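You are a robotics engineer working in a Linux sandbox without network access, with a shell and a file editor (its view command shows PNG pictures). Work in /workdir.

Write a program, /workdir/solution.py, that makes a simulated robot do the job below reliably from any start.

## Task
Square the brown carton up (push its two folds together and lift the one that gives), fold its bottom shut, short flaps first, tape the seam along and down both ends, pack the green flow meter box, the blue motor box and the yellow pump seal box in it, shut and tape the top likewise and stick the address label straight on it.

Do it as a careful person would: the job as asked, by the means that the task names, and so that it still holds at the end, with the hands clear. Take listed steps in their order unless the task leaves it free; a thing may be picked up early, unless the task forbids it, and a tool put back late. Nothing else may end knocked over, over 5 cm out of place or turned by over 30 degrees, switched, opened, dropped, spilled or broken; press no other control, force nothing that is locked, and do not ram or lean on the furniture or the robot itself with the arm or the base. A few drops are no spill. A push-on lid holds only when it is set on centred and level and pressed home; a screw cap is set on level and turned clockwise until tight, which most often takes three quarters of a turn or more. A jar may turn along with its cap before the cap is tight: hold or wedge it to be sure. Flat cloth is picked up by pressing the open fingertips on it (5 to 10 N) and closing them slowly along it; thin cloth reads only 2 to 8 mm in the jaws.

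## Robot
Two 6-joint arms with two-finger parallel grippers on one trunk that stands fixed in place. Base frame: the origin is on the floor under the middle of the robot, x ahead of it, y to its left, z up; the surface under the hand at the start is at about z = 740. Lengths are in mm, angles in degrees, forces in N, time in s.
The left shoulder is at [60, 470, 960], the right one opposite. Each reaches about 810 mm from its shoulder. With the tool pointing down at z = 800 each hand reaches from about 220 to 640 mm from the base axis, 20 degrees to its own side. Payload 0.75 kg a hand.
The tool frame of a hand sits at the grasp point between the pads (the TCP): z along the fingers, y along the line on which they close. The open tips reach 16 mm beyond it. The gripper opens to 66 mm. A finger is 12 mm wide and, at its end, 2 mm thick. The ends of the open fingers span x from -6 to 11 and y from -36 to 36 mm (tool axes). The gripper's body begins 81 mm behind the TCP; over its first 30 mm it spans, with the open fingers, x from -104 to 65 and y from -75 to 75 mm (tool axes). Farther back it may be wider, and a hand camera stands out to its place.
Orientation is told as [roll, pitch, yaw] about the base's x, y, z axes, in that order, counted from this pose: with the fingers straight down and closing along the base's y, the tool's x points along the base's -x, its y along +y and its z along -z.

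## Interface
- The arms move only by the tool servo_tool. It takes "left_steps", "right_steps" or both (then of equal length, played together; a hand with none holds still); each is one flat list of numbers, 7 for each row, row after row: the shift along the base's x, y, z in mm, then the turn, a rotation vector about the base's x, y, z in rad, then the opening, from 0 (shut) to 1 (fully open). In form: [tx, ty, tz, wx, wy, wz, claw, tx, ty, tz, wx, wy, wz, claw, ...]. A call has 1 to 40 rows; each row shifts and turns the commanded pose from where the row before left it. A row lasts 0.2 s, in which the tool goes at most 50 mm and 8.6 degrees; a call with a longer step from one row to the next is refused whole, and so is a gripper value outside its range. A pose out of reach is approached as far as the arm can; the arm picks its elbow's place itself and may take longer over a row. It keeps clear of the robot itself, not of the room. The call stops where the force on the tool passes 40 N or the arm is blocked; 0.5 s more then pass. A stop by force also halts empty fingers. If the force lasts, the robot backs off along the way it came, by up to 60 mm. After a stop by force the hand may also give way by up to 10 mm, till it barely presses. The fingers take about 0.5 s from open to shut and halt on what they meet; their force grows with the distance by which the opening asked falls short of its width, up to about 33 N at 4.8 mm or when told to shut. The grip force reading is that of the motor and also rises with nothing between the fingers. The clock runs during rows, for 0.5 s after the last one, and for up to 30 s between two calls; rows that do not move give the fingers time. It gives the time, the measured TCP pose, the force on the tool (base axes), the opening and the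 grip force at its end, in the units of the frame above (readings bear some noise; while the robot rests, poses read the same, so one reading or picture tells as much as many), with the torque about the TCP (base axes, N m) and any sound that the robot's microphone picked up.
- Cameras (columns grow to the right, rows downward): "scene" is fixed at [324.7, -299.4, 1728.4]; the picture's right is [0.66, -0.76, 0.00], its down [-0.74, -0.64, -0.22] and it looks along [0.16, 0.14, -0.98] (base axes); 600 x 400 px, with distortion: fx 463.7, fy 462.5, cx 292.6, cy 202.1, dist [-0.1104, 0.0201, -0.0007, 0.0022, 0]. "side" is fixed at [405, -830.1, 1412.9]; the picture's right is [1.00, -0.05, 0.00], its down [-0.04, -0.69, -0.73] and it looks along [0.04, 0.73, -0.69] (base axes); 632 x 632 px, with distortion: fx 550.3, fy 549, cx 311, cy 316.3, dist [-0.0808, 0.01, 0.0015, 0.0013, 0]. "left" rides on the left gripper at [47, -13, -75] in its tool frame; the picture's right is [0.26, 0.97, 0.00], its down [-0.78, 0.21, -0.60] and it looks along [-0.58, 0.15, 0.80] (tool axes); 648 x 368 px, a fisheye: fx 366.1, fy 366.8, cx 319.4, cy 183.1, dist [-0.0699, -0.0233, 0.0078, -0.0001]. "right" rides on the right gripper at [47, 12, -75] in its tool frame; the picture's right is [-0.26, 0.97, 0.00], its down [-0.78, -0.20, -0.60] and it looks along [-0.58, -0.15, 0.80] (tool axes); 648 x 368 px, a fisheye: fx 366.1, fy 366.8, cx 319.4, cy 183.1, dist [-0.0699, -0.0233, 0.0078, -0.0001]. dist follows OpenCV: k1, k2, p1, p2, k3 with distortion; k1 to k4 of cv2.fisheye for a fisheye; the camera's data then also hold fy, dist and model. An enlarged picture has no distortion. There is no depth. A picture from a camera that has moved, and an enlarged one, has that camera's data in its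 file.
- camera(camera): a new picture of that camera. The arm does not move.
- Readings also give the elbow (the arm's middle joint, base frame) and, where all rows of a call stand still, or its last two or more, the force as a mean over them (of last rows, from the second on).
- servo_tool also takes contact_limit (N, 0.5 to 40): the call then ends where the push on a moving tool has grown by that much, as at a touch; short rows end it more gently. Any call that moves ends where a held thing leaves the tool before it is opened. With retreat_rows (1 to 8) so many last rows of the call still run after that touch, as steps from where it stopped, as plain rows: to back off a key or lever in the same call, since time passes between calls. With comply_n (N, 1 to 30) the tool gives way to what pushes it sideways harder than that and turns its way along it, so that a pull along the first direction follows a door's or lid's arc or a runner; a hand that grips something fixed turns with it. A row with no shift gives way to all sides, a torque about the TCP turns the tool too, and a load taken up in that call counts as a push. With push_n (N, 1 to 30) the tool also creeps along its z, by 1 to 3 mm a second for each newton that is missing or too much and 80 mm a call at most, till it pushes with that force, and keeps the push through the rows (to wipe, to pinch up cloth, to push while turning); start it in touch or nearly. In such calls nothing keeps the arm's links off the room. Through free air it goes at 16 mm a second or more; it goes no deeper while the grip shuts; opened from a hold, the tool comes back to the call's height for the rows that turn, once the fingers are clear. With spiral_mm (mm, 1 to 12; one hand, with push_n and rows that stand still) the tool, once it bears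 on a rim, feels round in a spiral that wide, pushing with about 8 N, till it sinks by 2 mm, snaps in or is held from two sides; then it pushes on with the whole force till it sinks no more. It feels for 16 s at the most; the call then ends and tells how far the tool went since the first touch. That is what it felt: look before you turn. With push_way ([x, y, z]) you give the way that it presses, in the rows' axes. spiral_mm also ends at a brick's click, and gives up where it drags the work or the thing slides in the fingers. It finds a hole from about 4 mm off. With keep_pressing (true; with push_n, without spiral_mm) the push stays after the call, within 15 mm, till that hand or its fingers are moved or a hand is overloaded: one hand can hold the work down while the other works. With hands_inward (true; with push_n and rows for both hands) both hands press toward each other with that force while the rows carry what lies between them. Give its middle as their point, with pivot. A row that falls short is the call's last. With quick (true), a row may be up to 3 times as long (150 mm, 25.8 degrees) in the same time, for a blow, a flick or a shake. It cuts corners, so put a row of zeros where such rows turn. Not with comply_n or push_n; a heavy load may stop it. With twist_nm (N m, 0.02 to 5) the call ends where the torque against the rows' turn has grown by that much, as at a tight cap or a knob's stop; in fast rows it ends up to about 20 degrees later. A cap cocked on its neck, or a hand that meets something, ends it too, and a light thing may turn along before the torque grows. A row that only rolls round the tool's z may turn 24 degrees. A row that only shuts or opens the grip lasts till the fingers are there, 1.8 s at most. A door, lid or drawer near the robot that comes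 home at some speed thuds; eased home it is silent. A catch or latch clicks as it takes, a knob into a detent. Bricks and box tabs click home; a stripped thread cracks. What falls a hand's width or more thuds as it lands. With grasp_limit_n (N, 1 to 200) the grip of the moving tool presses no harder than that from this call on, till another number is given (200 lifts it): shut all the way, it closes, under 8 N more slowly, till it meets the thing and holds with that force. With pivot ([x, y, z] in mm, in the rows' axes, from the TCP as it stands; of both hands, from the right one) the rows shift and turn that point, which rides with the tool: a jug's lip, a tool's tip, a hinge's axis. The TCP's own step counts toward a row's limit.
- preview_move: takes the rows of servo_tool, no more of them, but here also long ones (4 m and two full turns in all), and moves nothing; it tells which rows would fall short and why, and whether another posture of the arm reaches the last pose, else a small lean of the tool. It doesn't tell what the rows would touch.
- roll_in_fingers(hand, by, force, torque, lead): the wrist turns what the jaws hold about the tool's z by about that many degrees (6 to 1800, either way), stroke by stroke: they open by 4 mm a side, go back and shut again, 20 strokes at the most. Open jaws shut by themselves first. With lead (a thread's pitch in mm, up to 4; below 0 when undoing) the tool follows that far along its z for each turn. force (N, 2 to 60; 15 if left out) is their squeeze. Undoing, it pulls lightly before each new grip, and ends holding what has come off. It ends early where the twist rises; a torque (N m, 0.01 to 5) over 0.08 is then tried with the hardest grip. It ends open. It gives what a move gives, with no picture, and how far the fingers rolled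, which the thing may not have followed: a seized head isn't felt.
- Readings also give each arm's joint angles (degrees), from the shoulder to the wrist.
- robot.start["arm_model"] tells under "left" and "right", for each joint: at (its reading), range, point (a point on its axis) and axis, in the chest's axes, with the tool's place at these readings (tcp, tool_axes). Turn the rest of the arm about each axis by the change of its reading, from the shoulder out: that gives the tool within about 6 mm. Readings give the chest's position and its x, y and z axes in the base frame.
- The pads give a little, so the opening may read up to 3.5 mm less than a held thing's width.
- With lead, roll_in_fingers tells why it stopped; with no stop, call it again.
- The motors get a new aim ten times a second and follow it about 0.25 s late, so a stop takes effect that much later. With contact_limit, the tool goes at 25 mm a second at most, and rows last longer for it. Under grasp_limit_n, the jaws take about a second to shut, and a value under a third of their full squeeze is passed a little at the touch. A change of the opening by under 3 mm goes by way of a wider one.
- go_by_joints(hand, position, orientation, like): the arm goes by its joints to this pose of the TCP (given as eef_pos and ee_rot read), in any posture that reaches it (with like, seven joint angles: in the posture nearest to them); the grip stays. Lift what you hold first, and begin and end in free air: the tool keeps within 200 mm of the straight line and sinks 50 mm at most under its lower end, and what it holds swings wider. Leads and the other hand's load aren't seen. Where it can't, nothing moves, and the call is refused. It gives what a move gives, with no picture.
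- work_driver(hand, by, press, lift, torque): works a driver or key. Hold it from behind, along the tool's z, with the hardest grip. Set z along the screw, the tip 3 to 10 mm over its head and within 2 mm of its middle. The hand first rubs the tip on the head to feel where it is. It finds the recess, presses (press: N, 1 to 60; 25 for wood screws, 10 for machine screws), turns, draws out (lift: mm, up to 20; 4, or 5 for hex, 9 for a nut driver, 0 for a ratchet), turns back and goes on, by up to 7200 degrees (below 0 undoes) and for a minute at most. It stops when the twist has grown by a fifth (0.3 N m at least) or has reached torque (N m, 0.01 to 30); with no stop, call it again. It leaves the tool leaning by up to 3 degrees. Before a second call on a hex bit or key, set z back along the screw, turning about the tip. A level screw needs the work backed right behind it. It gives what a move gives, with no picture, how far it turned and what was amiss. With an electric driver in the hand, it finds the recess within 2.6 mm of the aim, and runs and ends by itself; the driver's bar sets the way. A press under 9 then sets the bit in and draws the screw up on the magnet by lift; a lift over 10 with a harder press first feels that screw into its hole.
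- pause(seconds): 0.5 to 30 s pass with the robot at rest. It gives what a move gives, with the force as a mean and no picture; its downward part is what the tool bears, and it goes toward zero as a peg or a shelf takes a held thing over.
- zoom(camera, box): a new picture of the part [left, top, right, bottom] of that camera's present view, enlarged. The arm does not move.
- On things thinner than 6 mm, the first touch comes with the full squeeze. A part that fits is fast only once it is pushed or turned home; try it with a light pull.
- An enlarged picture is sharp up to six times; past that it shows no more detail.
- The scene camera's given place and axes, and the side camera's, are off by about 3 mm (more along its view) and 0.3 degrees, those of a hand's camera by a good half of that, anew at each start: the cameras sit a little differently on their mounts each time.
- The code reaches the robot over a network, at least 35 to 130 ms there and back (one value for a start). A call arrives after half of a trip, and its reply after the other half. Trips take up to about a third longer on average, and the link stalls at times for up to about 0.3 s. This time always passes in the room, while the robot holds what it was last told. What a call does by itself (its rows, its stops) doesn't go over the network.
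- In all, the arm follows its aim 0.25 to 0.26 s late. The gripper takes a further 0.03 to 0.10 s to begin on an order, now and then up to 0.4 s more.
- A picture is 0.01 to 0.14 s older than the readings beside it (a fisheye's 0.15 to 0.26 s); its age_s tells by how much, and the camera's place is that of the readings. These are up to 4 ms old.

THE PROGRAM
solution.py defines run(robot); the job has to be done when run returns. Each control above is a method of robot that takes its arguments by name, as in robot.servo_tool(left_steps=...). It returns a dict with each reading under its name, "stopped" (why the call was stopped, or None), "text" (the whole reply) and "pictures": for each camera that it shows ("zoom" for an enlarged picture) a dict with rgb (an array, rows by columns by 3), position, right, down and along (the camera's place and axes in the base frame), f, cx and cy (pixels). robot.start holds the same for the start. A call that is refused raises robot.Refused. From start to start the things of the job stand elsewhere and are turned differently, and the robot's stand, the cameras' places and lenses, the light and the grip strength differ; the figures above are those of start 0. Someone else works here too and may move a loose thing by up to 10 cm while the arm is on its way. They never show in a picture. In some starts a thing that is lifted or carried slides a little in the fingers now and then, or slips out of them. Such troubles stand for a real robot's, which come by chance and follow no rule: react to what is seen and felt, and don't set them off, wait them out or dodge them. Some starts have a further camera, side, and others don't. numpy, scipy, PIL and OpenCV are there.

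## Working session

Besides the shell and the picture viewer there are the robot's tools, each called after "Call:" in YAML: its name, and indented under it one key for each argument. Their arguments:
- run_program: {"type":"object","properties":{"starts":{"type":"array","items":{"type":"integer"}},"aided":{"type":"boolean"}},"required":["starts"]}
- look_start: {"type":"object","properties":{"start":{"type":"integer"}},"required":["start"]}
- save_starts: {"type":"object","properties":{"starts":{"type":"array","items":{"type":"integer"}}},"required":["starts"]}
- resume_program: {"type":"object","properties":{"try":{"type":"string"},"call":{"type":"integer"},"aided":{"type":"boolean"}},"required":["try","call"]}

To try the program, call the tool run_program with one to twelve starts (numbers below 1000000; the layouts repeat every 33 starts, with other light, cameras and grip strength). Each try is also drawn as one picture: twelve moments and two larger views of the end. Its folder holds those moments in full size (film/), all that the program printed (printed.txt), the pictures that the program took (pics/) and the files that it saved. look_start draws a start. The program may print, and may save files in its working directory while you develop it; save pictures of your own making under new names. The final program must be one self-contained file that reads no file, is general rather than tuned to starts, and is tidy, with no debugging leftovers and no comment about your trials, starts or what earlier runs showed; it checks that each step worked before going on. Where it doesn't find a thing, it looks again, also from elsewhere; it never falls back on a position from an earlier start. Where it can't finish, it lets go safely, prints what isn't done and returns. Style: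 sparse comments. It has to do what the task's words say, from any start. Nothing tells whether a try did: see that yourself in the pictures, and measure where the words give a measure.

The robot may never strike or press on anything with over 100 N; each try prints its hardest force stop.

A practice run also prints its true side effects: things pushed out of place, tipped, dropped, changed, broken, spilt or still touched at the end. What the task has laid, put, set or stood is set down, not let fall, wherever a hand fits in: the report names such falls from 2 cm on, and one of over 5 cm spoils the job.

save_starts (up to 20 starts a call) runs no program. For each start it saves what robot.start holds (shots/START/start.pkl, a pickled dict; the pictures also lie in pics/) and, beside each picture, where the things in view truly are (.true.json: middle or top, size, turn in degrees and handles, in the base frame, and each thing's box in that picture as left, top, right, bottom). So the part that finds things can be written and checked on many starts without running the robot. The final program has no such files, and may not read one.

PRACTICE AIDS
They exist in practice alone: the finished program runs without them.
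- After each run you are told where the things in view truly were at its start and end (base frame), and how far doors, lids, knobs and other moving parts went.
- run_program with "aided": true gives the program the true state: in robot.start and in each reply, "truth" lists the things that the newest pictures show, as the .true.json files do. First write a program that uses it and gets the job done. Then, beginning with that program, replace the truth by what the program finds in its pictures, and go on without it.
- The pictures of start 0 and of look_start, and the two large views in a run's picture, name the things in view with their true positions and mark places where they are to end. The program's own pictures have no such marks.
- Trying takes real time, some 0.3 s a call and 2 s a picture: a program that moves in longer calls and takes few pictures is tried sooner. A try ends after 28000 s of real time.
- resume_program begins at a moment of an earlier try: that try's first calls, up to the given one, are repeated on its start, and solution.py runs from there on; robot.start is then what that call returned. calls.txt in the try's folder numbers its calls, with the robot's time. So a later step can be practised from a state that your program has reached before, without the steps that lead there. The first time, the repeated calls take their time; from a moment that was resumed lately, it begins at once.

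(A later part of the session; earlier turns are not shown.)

```bash
cd /workdir && cat src/e_eyes.py; ls runs/093_start3 runs/093_start3/* | head -40; tail -30 runs/093_start11/log.txt | cut -c1-200
```

```text
# ---------------------------------------------------------------- looking and finding the way

class Eyes(Arms):
    def __init__(self, robot):
        super().__init__(robot)
        self.mounts = {name: np.zeros(6) for name in robot.start["pictures"]}
        self.greys = {}
        self.things = {}

    def placed(self, view, mount, error=None):
        if view.name not in HANDS:
            return view.told @ nudge(mount)
        arm = getattr(self, view.name)
        return arm.fk(view.q + arm.bias(view.levers, error)) @ view.lens @ nudge(mount)

    def view(self, name):
        view = View(name, self.robot.camera(camera=name)["pictures"][name], self.greys.get(name))
        for arm in self.both:
            if arm.hand == name:
                view.q, view.levers, view.lens = arm.q, arm.levers(arm.q), arm.fk(arm.q).inverse() @ view.told
        view.pose = self.placed(view, self.mounts[name])
        for arm in self.both:
            tool, joints, _ = arm.chain(arm.actual)
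            for part in fingers(arm.width) + BODY * (name != arm.hand):
                view.hide(tool.world(part))
            for ends in (joints[1:3], joints[2:4]) * (name != arm.hand):
                view.hide(np.vstack([cuboid((66, 66, 66), end).reshape(-1, 3) for end in ends]))
        return view

    def look(self, *arms):
        return [self.view(name) for name in [*sorted(set(self.mounts) - set(HANDS)), *(arm.hand for arm in arms)]]

    @staticmethod
    def steepest(views):
        return [max(views, key=lambda view: unit(view.pose.p - (430, -200, TABLE))[2])]

    def obstacles(self, *without):
        return [PLATFORM, BACK] + [block for name, block in self.things.items() if name not in without]

    def room(self, arm, route, blocks):
        """The least gap that the hand keeps on its way through these joint angles."""
        cloud, gap = arm.cloud(), 1e3
        for q0, q1 in zip(route, route[1:]):
            for q in np.linspace(q0, q1, int(np.abs(q1 - q0).max() / 4) + 2)[1:]:
                gap = min(gap, clearance(arm.fk(q).world(cloud), blocks))
        return gap

    @staticmethod
    def fits(arm, pose, blocks, width=JAW, bend=1):
        """The gap that the hand has at this pose; far below zero where the arm does not reach."""
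        q = arm.ik(pose, bend)
        if q is None or arm.stretch(pose) > REACH - 8 or abs(q[4]) < 15 or arm.slack(q) < 3:
            return -1e3
        return clearance(pose.world(arm.cloud(width)), blocks)

    def route(self, arm, goal, *without):
        """Joint angles that lead to the goal, over the things and clear of the other hand."""
        start, other = arm.joints, self.right if arm is self.left else self.left
        blocks = self.obstacles(*without) + [TABLE_TOP, Block(other.pose @ Pose((-28, 0, -110)), (190, 160, 250))]
        need = min(20, *(clearance(arm.fk(q).world(arm.cloud()), blocks) - 4 for q in (start, goal)))
        ups = [[arm.ik(arm.lean(arm.fk(q) + Z * up), np.sign(q[4])) for up in (70, 130, 185, 240)] for q in (start, goal)]
        routes = [[]] + [[q] for pair in zip(*ups) for q in pair] + [list(pair) for pair in zip(*ups)]
        routes += [[a, REST * (1, 1, 1, 1, np.sign(goal[4]), 1), b] for a, b in zip(*ups)]
        best = None
        for via in (r for r in routes if all(q is not None for q in r)):
            gap = self.room(arm, [start] + via + [goal], blocks)
            if gap >= need:
                return via + [goal]
            best = max(best or (gap, via), (gap, via), key=lambda r: r[0])
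        if best[0] < min(need, 0):
            raise Trouble("the %s hand has no free way to %s" % (arm.hand, arm.fk(goal).p.round()))
        return best[1] + [goal]

    def travel(self, left=None, right=None, without=(), **options):
        routes = {}
        for arm, aim in zip(self.both, (left, right)):
            if aim:
                goal = arm.ik(arm.lean(aim.pose, REACH), np.sign(arm.joints[4]))
                if goal is None:
                    raise Trouble("the %s hand cannot reach %s" % (arm.hand, aim.pose.p.round()))
                routes[arm] = self.route(arm, goal, *without)
                arm.opening = arm.opening if aim.width is None else aim.width
        self.sweep(routes, **options)

    def send(self, arm, aim, *without, **options):
        self.travel(**{arm.hand: aim}, without=without, **options)

    def rest(self, *arms):
        routes = {arm: self.route(arm, REST) for arm in arms or self.both if np.abs(arm.joints - REST).max() > 4}
        if routes:
            self.sweep(routes)

    def outlooks(self, arm, target, count):
        """Postures on the arm's own side, as unlike as can be, in which its camera faces the target."""
        found = []
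        for x, y, z, roll in itertools.product((230, 330, 430, 530), (100, 220, 340), (980, 1070, 1160),
                                               (-70, -35, 0, 35, 70)):
            eye = vec(x, -70 - arm.side * y, z)
            along = unit(target - eye)
            pose = Pose(eye, turn(along, roll) @ axes(along, -Z)) @ arm.lens.inverse()
            q, cloud = arm.ik(pose), pose.world(arm.cloud())
            if q is None or q[4] < 20 or np.abs(q[3::2]).max() > 115 or q[1] < -30 or norm(target - eye) > 560:
                continue
            own_side = (-arm.side * (cloud[:, 1] + 70)).min() > 25
            if own_side and cloud[:, 2].min() > self.skyline() + 50 and cloud[:, 0].max() < 640:
                found.append(q)
        chosen = [arm.joints]
        while len(chosen) <= min(count, len(found)):
            chosen.append(max(found, key=lambda q: min(norm((q - c) * (1.5, 1.5, 1.5, 1, 1, 0.5)) for c in chosen)))
        tour = chosen[:1]
        while len(tour) < len(chosen):
            tour.append(min((q for q in chosen if not any(q is t for t in tour)), key=lambda q: norm(q - tour[-1])))
        return tour[1:]

    def skyline(self):
        return max([TABLE + 95] + [block.pose.p[2] + block.size[2] / 2 for block in self.things.values()])

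    def search(self, finder, where, what):
        """What the finder makes of the fixed cameras' pictures, else of the hands' from several places."""
        views = self.look()
        found = finder(views)
        for arm in sorted(self.both, key=lambda a: norm(a.shoulder - where)) if found is None else ():
            for q in self.outlooks(arm, where, 3):
                self.sweep({arm: self.route(arm, q)})
                found = finder([self.view(arm.hand)] + views)
                if found is not None:
                    break
            self.rest(arm)
            if found is not None:
                return found
            views = self.look()
        found = finder(views) if found is None else found
        if found is None:
            raise Trouble("cannot find " + what)
        return found

    def calibrate(self, views, flat, boxes):
        """Finds the errors of the arms and of the cameras' mounts that make all views of the things agree."""
        spread = {name: [1.5] * 3 + [0.2] * 3 + [2, 1, 1, 3.5, 3, 3.5] + [2] * 4 if name in HANDS
                  else [3, 3, 6, 0.3, 0.3, 0.3] for name in self.mounts}
        ends = np.cumsum([4 + 3 * len(boxes)] + [len(s) for s in spread.values()])
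        part = {name: slice(a, b) for name, a, b in zip(spread, ends, ends[1:])}

        def model(x):
            return lying_model(x) + [box_model(colour, box.size, x[4 + 3 * i:])[0]
                                     for i, (colour, box) in enumerate(boxes.items())]

        def placed(x, view):
            return self.placed(view, *np.split(x[part[view.name]], [6]))

        guess = np.r_[flat, [n for box in boxes.values() for n in (*box.pose.p[:2], box.pose.yaw)]]
        found = fit(views, model, np.r_[guess, np.zeros(ends[-1] - ends[0])],
                    [10, 10, 2, 0.1] + [10, 10, 5] * len(boxes) + sum(spread.values(), []),
                    (60, 45, 34, 24, 16, 10, 6, 5, 4), placed)
        if found.share < 0.75:
            return False
        for name in self.mounts:
            self.mounts[name] = found.x[part[name]][:6]
            self.greys[name] = tuple(np.median([v.grey[i] for v in views if v.name == name], 0) for i in (0, 1))
        for arm in self.both:
            arm.error = found.x[part[arm.hand]][6:]
            arm.anchor()
        return found
runs/093_start3/calls.txt
runs/093_start3/film.png
runs/093_start3/log.txt
runs/093_start3/printed.txt
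runs/093_start3/solution.py

runs/093_start3:
calls.txt
film
film.png
log.txt
pics
printed.txt
solution.py
views

runs/093_start3/film:
00_0s.png
01_52s.png
02_82s.png
03_134s.png
04_215s.png
05_243s.png
06_268s.png
07_311s.png
08_342s.png
09_380s.png
10_402s.png
11_403s.png

runs/093_start3/pics:
000_left.json
000_left.png
000_right.json
000_right.png
000_scene.json
000_scene.png
000_side.json
000_side.png
002_scene.json
#208 290s take_gun:1893 R 420 -568 804 e -1 -1 1 r0 w66 f8 | c 397 -120 871 y150 t90 lw=89 
#209 291s take_gun:1894 R 420 -568 764 e 1 -0 2 r0 w66 f7 | c 397 -120 871 y150 t90 lw=89 
#210 293s take_gun:1895 R 420 -568 764 e 1 -1 1 r0 w22 f4 | c 397 -120 871 y150 t90 lw=89 
#211 295s take_gun:1900 R 420 -568 854 e 1 0 1 r1 w22 f12 | c 397 -120 871 y150 t90 lw=89 
#212 302s swing_gun:1918 R 500 -455 915 e 1 0 5 r1 w0 f2 | c 397 -120 871 y150 t90 lw=89 
#213 304s release:1167 R 501 -455 920 e -1 -0 0 r0 w40 f10 | c 397 -120 871 y150 t90 lw=89 
  gun recover 500 -455 0 0 | 512 -452 769 177 0
#214 306s recover:2262 R 507 -454 1045 e -3 0 -5 r0 w40 f17 | c 397 -120 871 y150 t90 lw=89 
#215 308s recover:2266 R 318 -590 1044 e -0 -1 -4 r1 w40 f8 | c 397 -120 871 y150 t90 
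MARK drop 216 t 309
  gun find_gun 517 -453 176 0 | 512 -452 769 177 0
#221 317s lead_gun:1849 R 588 -441 823 e 2 3 5 r1 w66 f10 | c 397 -120 871 y150 t90 lw=89 
#222 318s lead_gun:1850 R 598 -441 806 e -1 -2 2 r0 w66 f11 | c 397 -120 871 y150 t90 lw=89 
#223 319s lead_gun:1850 R 598 -441 806 e 2 2 3 r1 w66 f6 | c 397 -120 871 y150 t90 lw=89 
#224 320s lead_gun:1850 R 598 -441 806 e -1 -1 -0 r0 w66 f6 | c 397 -120 871 y150 t90 lw=89 
#225 321s lead_gun:1851 R 618 -442 771 e -3 0 -3 r0 w66 f11 | c 397 -120 871 y150 t90 lw=89 
#226 322s lead_gun:1852 R 618 -442 771 e -2 0 -2 r0 w22 f12 | c 397 -120 871 y150 t90 lw=89 
TROUBLE Trouble('the right hand cannot reach [ 591. -412.  773.]') return_gun:2071 slide_gun:1859 lead_gun:1853 go:385
#227 325s recover:2262 R 601 -441 890 e -7 2 -10 r1 w22 f10 | c 397 -120 871 y150 t90 lw=89 
#228 331s recover:2266 R 318 -590 1044 e -1 -2 3 r2 w22 f10 | c 397 -120 871 y150 t90 
#231 338s search:896 R 449 -425 1073 e -0 2 -3 r2 w22 f15 | c 397 -120 871 y150 t90 lw=89 
#233 343s search:896 R 529 -425 1071 e 1 -3 2 r1 w22 f17 | c 397 -120 871 y150 t90 lw=89 
#235 352s search:896 R 454 -416 1073 e -1 0 -4 r1 w22 f11 | c 397 -120 871 y150 t90 lw=89 
#237 359s search:900 R 318 -590 1044 e -2 1 5 r2 w22 f11 | c 397 -120 871 y150 t90 
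#244 366s search:896 R 449 -425 1073 e 3 1 -2 r2 w22 f14 | c 397 -120 871 y150 t90 lw=89 
#246 368s search:896 R 529 -425 1071 e -1 -2 1 r1 w22 f16 | c 397 -120 871 y150 t90 lw=89 
#248 377s search:896 R 454 -416 1073 e -2 -0 -3 r1 w22 f9 | c 397 -120 871 y150 t90 lw=89 
#250 381s search:900 R 318 -590 1044 e 1 1 3 r2 w22 f8 | c 397 -120 871 y150 t90 
TROUBLE Trouble('cannot find the tape gun') return_gun:2067 find_gun:1831 search:906
DROP 0.79 at 501 -455 920 -> 512 -452 769 y177 t0 h 606 -439 769 => cannot find the tape gun 72s 360 -589 933 y-26 t73 h 329 -593 1023
```

```bash
cd /workdir && tail -22 runs/093_start5/log.txt | cut -c1-160; cat runs/093_start5/printed.txt | tail -12 | cut -c1-200; cat t72.py; grep -n "BACK\b" src/*.py | head; grep -n "PLATFORM =" src/*.py
```

```text
#318 489s lead_gun:1853 R 329 -639 773 e -0 1 -1 r1 w22 f11 | C 446 -56 871 y150 
#319 492s lead_gun:1854 R 329 -639 773 e -0 -0 -2 r1 w66 f1 | C 446 -56 871 y150 
#320 493s lead_gun:1855 R 324 -640 863 e -0 -1 0 r0 w66 f6 | c 403 -126 871 y150 t90 
  gun lead_gun 385 -613 9 0 | 385 -614 769 9 0
#321 495s return_gun:2066 R 318 -590 1044 e -2 0 0 r0 w66 f6 | c 403 -126 871 y150 t90 
  gun find_gun 385 -613 10 0 | 385 -614 769 9 0
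DROP 0.41 at 444 -568 916 -> 441 -619 769 y96 t0 h 468 -710 769 => ok 21s 385 -614 769 y9 t0 h 296 -646 769
  fit finder 0.87 2175 403 -126 -30 1 2 4 4 1 0.1s | c 403 -126 871 y150 t90
  gun find_gun 385 -613 10 0 | 385 -614 769 9 0
#330 505s take_gun:1885 R 348 -636 854 e 0 1 -3 r0 w66 f3 | c 403 -126 871 y150 t90 
#334 510s take_gun:1878 R 318 -590 1044 e -2 -1 1 r0 w66 f5 | c 403 -126 871 y150 t90 
  gun find_gun 385 -613 10 0 | 385 -614 769 9 0
#337 518s take_gun:1885 R 348 -636 854 e 0 2 -3 r0 w66 f5 | c 403 -126 871 y150 t90 
#341 523s take_gun:1878 R 318 -590 1044 e -1 -1 2 r0 w66 f6 | c 403 -126 871 y150 t90 
  gun find_gun 385 -613 10 0 | 385 -614 769 9 0
#344 530s take_gun:1885 R 348 -636 854 e 0 2 -2 r0 w66 f4 | c 403 -126 871 y150 t90 
#348 536s take_gun:1878 R 318 -590 1044 e -0 -2 2 r1 w66 f6 | c 403 -126 871 y150 t90 
  gun find_gun 385 -613 10 0 | 385 -614 769 9 0
#351 543s take_gun:1885 R 348 -636 854 e 0 2 -2 r1 w66 f3 | c 403 -126 871 y150 t90 
#355 549s take_gun:1878 R 318 -590 1044 e 0 -1 3 r0 w66 f5 | c 403 -126 871 y150 t90 
  gun find_gun 385 -613 10 0 | 385 -614 769 9 0
#358 556s take_gun:1885 R 348 -636 854 e -1 1 -3 r0 w66 f3 | c 403 -126 871 y150 t90 
Traceback (most recent call last):
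  File "solution.py", line 26, in run
    s.t0=s.robot.t; s.take_gun(); when=rng.uniform(0.05,1); s.drop=when
                    ~~~~~~~~~~^^
  File "/workdir/main.py", line 1904, in take_gun
    raise Trouble("the right hand does not get hold of the tape gun")
main.Trouble: the right hand does not get hold of the tape gun
from dry import *
for k in range(33):
    s=Dry(Fake(k)); s.setup(k); s.survey(); s.choose_places(); s.stand(s.work+Z*(LONG_HINGE+FLAP),(52,86,52,86)); a=s.right
    for c in BOXES: s.things.pop(c)
    s.take_gun(); G=s.held[a][1].pose; t=s.t; q0=a.joints; s.swing_gun(); t1=s.t-t; q1=a.joints
    R=[q1]+s.route(a,a.ik(s.roller(END+WHEEL+35,30,13).pose)); P=np.array([(a.fk(q)@G).p for x,y in zip(R,R[1:]) for q in np.linspace(x,y,8)])
    s.send(a,s.roller(END+WHEEL+35,30,13),speed=170)
    print(k,I(q0),'|',I(q1),'%.1f %.1f'%(t1,s.t-t),len(R)-1,I(P.max(0)),s.notes[-1:] if s.notes else '')
s=Dry(Fake(0)); s.setup(0); s.survey(); s.choose_places(); s.stand(s.work+Z*(LONG_HINGE+FLAP),(52,86,52,86))
for x,y,yaw,lie in ():
    s.lay_gun(level(x,y,769,yaw),lie); print(x,y,len(s.handle_way([s.gun.toward(level(455,-470,769,0),t) for t in np.linspace(0,1,7)])))
src/d_things.py:12:BACK = Block(Pose((665, 0, TABLE), turn(Y, 20)) @ Pose((50, 0, 140)), (100, 2000, 280))
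src/e_eyes.py:39:        return [PLATFORM, BACK] + [block for name, block in self.things.items() if name not in without]
src/d_things.py:11:PLATFORM = Block(Pose((-115, 0, 700)), (600, 1400, 270))
```

```bash
cd /workdir && cat src/f_boxes.py
```

```text
# ---------------------------------------------------------------- the small boxes

SLOTS = {"green": (48, 41), "blue": (-34, 41), "yellow": (38, -41)}     # in the carton, along and across its seam
FLOOR = 4 - SHORT_HINGE
SHARED = Block(Pose((300, 20, TABLE)), (190, 420, 200))                 # where both hands reach
Carry = namedtuple("Carry", "arm grasp place opening")


def grasps(size):
    """Tool poses, in a box's own frame, that hold it by two sides near its top."""
    for yaw, (along, across) in zip((0, 90, 180, 270), (size[:2], size[1::-1]) * 2):
        for pitch, back in itertools.product((6, 14, 22, 30, 38, 46), np.arange(0, along / 2 - 15, 13)):
            if across < JAW - 10:
                yield tips(vec(-back * cos(yaw), -back * sin(yaw), size[2] / 2 - 17), down(yaw, pitch)).pose


def pitch_of(grasp):
    return float(np.degrees(np.arccos(-grasp.w[2])))


def girth(box, grasp):
    return float(np.abs(grasp.v) @ box.size)


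def alike(box, other, within):
    turned = abs(wrap(box.pose.yaw - other.pose.yaw))
    return (box.size == other.size).all() and norm(box.pose.p - other.pose.p) < within and turned < 10


class Packer(Eyes):
    @property
    def upright(self):
        return self.carton.p[2] < TABLE + 2 * LONG_HINGE

    def masked(self, views):
        """The views, with what the standing carton covers left out."""
        quads = [] if self.carton is None else self.carton.world(carton(0, self.flaps, [None if self.upright else 0] * 4))
        for view, quad in itertools.product(views, quads):
            if np.cross(quad[3] - quad[0], quad[1] - quad[0]) @ (view.pose.p - quad[0]) > 0 or quad[2, 2] < TABLE + 3:
                view.hide(quad)
        return views

    def see_box(self, colour, views):
        near = self.things.pop(colour, None)
        where = near.pose.p if near else vec(420, 100, TABLE)

        def finder(some):
            return find_box(self.masked(some), colour, near)

        try:
            near = finder(views) or self.search(finder, where, "the %s box" % colour)
        finally:
            self.things.update({colour: near} if near else {})
        return near

    def options(self, arm, colour, box=None, blocks=None):
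        """The grasps that the hand has room for, each with its merit."""
        box, blocks = box or self.things[colour], blocks or self.obstacles(colour)
        if "label" in self.things and self.things["label"].gap(box.points() + Z * 30) < -3:
            return []
        found = [(min(self.fits(arm, box.pose @ grasp + Z * up, blocks) for up in (0, 35)), grasp)
                 for grasp in grasps(box.size)]
        return [(min(gap, 12) - abs(pitch_of(grasp) - 20) / 8 - norm(grasp(0, 0, TIP)[:2]) / 12, grasp)
                for gap, grasp in found if gap > self.leeway[colour]]

    def gettable(self, colour, box, *without):
        """Whether the left hand gets at the box there once the carton stands."""
        blocks = self.obstacles(colour, *without) + [self.work_block()]
        return any(merit > 2 for merit, _ in self.options(self.left, colour, box, blocks))

    def pressing(self, arm, points, width, name):
        """Aims that keep the fingertips on a thing as they go through these points, as far as the hand gets."""
        best = []
        for tilt, swing in ((8, 0), (16, 0), (24, 0), (32, 0), (32, 25), (42, 30), (42, -30), (42, 0), (52, 35), (52, -35)):
            aims = []
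            for point in points:
                aim = tips(point, down(heading(point - arm.shoulder) + swing * arm.side, tilt), width)
                if min(self.fits(arm, aim.pose + Z * up, self.obstacles(name), width) for up in (0, 40)) < 5:
                    break
                aims.append(aim)
            best = max(best, aims, key=len)
        return best

    def slide(self, ways, force):
        """Presses the fingertips on a thing and takes it along their ways."""
        def aims(i, up=0, press=0):
            return {hand: Aim(way[i].pose + Z * up, way[i].width, -Z * press) for hand, way in ways.items()}

        self.glide(**aims(0, 15), within=3)
        self.move(**series([aims(0), aims(0, 0, force)]), speed=60)
        pulls = {hand: [Aim(b.pose, b.width, force * (0.4 * shift / max(norm(shift), 3) - Z))
                        for a, b in zip(way, way[1:]) for shift in [b.pose.p - a.pose.p]] for hand, way in ways.items()}
        self.move(**pulls, speed=60, rate=20)
        self.move(**aims(-1, 0, force * 0.8))
        self.glide(**series([aims(-1, 3), aims(-1, 50)]))

    def pull(self, colour):
        """Slides a box that no hand can grip to where one can. False if there is no such way."""
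        box, blocks = self.things[colour], self.obstacles(colour)
        need = min(8, clearance(box.points(), blocks) - 1)
        for length, way in itertools.product((60, 90, 120, 40), (180, 160, 200, 140, 220, 120, 240, 90, 270)):
            path = [Block(box.pose + turn(Z, way) @ X * d, box.size) for d in np.linspace(0, length, 5)]
            if min(clearance(b.points(), blocks) for b in path) < need or path[-1].pose.p[0] < EDGE + 50:
                continue
            if all(any(self.options(arm, colour, b) for arm in self.both) for b in path[-2:]):
                for arm in self.both:
                    aims = self.pressing(arm, [b.pose(0, 0, b.size[2] / 2 + 3) for b in path], 0, colour)
                    if len(aims) == len(path):
                        self.send(arm, Aim(aims[0].pose + Z * 40, 0))
                        if norm(self.see_box(colour, self.look()).pose.p - box.pose.p) < 15:
                            self.slide({arm.hand: aims}, 5)
                            self.things[colour] = path[-1]
                        self.rest(arm)
                        return True
        return False

    def plan_parking(self, colour, zones, for_right=False):
        """A move that takes the box out of the zones; the next one to be packed, to where the right hand gets at it."""
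        box, blocks = self.things[colour], self.obstacles(colour)
        ways = sorted(((score, arm, grasp) for arm in self.both for score, grasp in self.options(arm, colour)),
                      key=lambda way: -way[0])
        handy = [grasp for grasp in grasps(box.size) if 20 < pitch_of(grasp) < 32 and norm(grasp(0, 0, TIP)[:2]) < 1]
        later = blocks + [self.work_block()]
        first = for_right or self.carton is None and colour == next(iter(SLOTS))
        spots = []
        for x, y in itertools.product(np.arange(EDGE + 30, 590, 18), np.arange(-100, 335, 18)):
            for twist in (0, -20, 20):
                place = level(x, y, box.pose.p[2], heading(vec(x, y, 0) - self.right.shoulder) + twist)
                points = Block(place, box.size).points()
                gap = clearance(points, blocks[2:])
                if gap > 14 and (for_right or norm(place.p - box.pose.p) > 25):
                    cost = norm(place.p - box.pose.p) + abs(twist) + 4000 * (clearance(points, zones) < 0)
                    cost += 0 if for_right else 40 * max(0, 28 - gap)
                    if first:
                        cost += 3 * max(0, EDGE + 66 - x)
                        room = max(self.fits(self.right, place @ grasp, later) for grasp in handy)
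                        cost += 1000 if room < 12 else 8 * max(0, 25 - room)
                    spots.append((cost + 500 * (not first and SHARED.gap(points) < 0), place))
        for cost, spot in sorted(spots, key=lambda s: s[0]):
            if for_right and cost >= 1000:
                break
            for (_, arm, grasp), twist in itertools.product(ways, (0, 180, 90, 270) if box.size[0] < JAW else (0, 180)):
                place = spot @ level(0, 0, 0, twist)
                if min(self.fits(arm, place @ grasp + Z * up, blocks) for up in (0, 50)) > 8:
                    parked = Block(place, box.size)
                    if (for_right or self.gettable(colour, parked) if cost < 4000 else arm is self.right
                            and any(merit > 5 for merit, _ in self.options(self.left, colour, parked))):
                        return Carry(arm, grasp, place, JAW)
                    break
        return None

    def free_slot(self, colour):
        """The box's own place in the carton, or the freest one if another box has come to lie there."""
        others = [self.things[c] for c in BOXES if c != colour and self.packed(c)]

        def room(slot):
            there = Block(self.carton @ Pose((*slot, FLOOR + 20)), self.things[colour].size)
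            return min([0] + [other.gap(there.points()) + 6 for other in others])

        u, v = SLOTS[colour]
        return max([(u * a * k, v * b) for k in (1, 1.25) for a in (1, -1) for b in (1, -1)], key=room)

    def plan_packing(self, colour):
        box, (u, v) = self.things[colour], self.free_slot(colour)
        blocks = self.obstacles(colour, "carton")[2:] + panels(self.carton, self.flaps)
        best = (-1e3, None)
        for score, grasp in self.options(self.right, colour):
            opening, facing = girth(box, grasp) + 9, heading(grasp.w * np.sign(u))
            for du, dv, roll, lean in itertools.product((-6, 0, 6), (-5, 0, 5), (14, 20), (22, 26, 30)):
                dip = (pitch_of(grasp) - lean) * np.sign(u)
                if abs(dip) > 13:
                    continue
                R = turn(X, roll * np.sign(v)) @ turn(Y, dip) @ turn(Z, -facing)
                place = self.carton @ Pose((u + du, v + dv, FLOOR + np.abs(R[2]) @ box.size / 2), R)
                gap = min(self.fits(self.right, place @ grasp + Z * up, blocks, opening) for up in (0, 30))
                gap = min(gap, clearance(Block(place, box.size).points(), blocks), 9)
                merit = gap + score / 3 - abs(dip) / 6 + dv * np.sign(v) / 4
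                if gap > -4 and merit > best[0]:
                    best = (merit, Carry(self.right, grasp, place, opening))
        return best[1]

    def second_look(self, colour, arm):
        """The box as the hand sees it from above, or None if it has moved. A view that misled once is overruled."""
        box, views = self.things[colour], self.look(arm)
        now = self.see_box(colour, views)
        close, found = fit_box(views[-1:], colour, [(*now.pose.p[:2], now.pose.yaw)], now.size)
        if found.share > (0.7 if alike(close, now, 7) else 0.88) and found.length > 90:
            now = self.things[colour] = close
        if alike(now, box, 14):
            return now
        if self.doubted and alike(self.doubted, box, 5):
            self.things[colour], self.doubted = box, None
            return box
        self.doubted = box
        return None

    def pick(self, colour, arm, grasp):
        """Takes the box up. False if it was not where it had been seen, or did not come."""
        pose = self.things[colour].pose @ grasp
        back = -unit(pose.w * (1, 1, 0)) * (40 + 1.5 * pitch_of(grasp))
        hovers = [pose + Z * up + back * k for up in (65, 100, 150) for k in (1, 0.5, 0)]
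        hover = max(hovers, key=lambda p: min(self.fits(arm, p, self.obstacles()), 18))
        self.send(arm, Aim(hover, JAW))
        box = self.second_look(colour, arm)
        if not box:
            return False
        pose = box.pose @ grasp
        self.fly(arm, [Aim(Pose((*pose.p[:2], hover.p[2]), pose.R)), Aim(pose + Z * 30)], within=2.5)
        self.go(arm, Aim(pose), speed=70)
        if abs(self.grip(arm, 0) + 1.5 - girth(box, grasp)) > 5:
            self.grip(arm, JAW)
            self.fly(arm, Aim(pose + Z * 60))
            return False
        self.origin = self.things.pop(colour).pose
        arm.take_up(grasp.local(Block(Pose(NONE), box.size).points()))
        self.held[arm] = colour, Block(grasp.inverse(), box.size)
        self.fly(arm, Aim(pose + Z * 35), speed=80)
        return True

    def put(self, arm, place, opening, height=35):
        colour, box = self.held[arm]
        pose = place @ box.pose.inverse()
        self.send(arm, Aim(pose + Z * height))
        self.fly(arm, Aim(pose + Z * min(height, 70)), within=2.5)
        self.go(arm, [Aim(pose + Z * 10), Aim(pose, None, -Z * 2)], speed=70)
        self.release(arm, opening)
        self.things[colour] = Block(level(*place.p[:2], box.size[2] / 2 + TABLE + 7 * (height > 50), place.yaw), box.size)
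        self.fly(arm, [Aim(pose + Z * 30), Aim(pose + Z * max(height - 20, 60))], speed=100)

    def release(self, arm, opening):
        self.grip(arm, opening)
        self.held.pop(arm, None)
        arm.take_up()

    def lose(self, arm, opening):
        """Notes that what the hand held now lies somewhere under it."""
        name, load = self.held[arm]
        if name in BOXES:
            self.things[name] = Block(level(*arm.pose.p[:2], TABLE + load.size[2] / 2, 0), load.size)
        self.release(arm, opening)

    def carry(self, colour, plan, height=35):
        arm, self.last_carried = plan.arm, colour
        try:
            if self.pick(colour, arm, plan.grasp):
                self.put(arm, plan.place, plan.opening, height)
        except Slipped:
            self.lose(arm, plan.opening)
            self.fly(arm, Aim(arm.lean(Pose((*arm.pose.p[:2], max(arm.pose.p[2], TABLE + height + 60)), arm.pose.R))))
        except Trouble:
            self.leeway[colour] = min(self.leeway[colour] + 4, 6)
            raise
        self.rest(arm)

    def first_parking(self, zones, but=None):
        colours = [c for c in BOXES if c != but and not self.packed(c) and (
            clearance(self.things[c].points(), zones) < -6
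            or self.carton is None and not self.gettable(c, self.things[c], "carton", *BOXES))]
        plans = [(colour, plan) for colour in colours for plan in [self.plan_parking(colour, zones)] if plan]
        return colours, min(plans, key=lambda p: p[1].arm is self.right, default=None)

    def clear_space(self, zones):
        for _ in range(12):
            views = self.look()
            for colour in BOXES:
                self.see_box(colour, views)
            in_the_way, move = self.first_parking(zones)
            if not in_the_way:
                return
            stuck = [c for c in in_the_way if not any(self.options(arm, c) for arm in self.both)]
            if not move and any(map(self.pull, stuck)):
                continue
            move = move or self.first_parking(zones + [SHARED])[1]
            if not move:
                break
            self.carry(*move)
        if min(clearance(self.things[colour].points(), zones) for colour in BOXES) < -20:
            raise Trouble("the boxes stay in the way")

    def packed(self, colour):
        if self.carton is None:
            return False
        inside = np.abs(self.carton.local(self.things[colour].pose.p))
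        return inside[0] < LONG and inside[1] < SHORT

    def packing_move(self, colour):
        """What to carry next, and how, to get this box into the carton; None if there is no way."""
        zones = [self.work_block()]
        plan = self.plan_packing(colour)
< truncated lines 291-308 >
...SLOTS)) if not self.packed(colour)]
            if not order:
                return
            move = self.packing_move(order[0])
            if move:
                self.carry(*move)
            elif self.options(self.left, order[0]) or not self.pull(order[0]):
                order = order[1:] + order[:1]
        raise Trouble("the boxes do not get into the carton")
```

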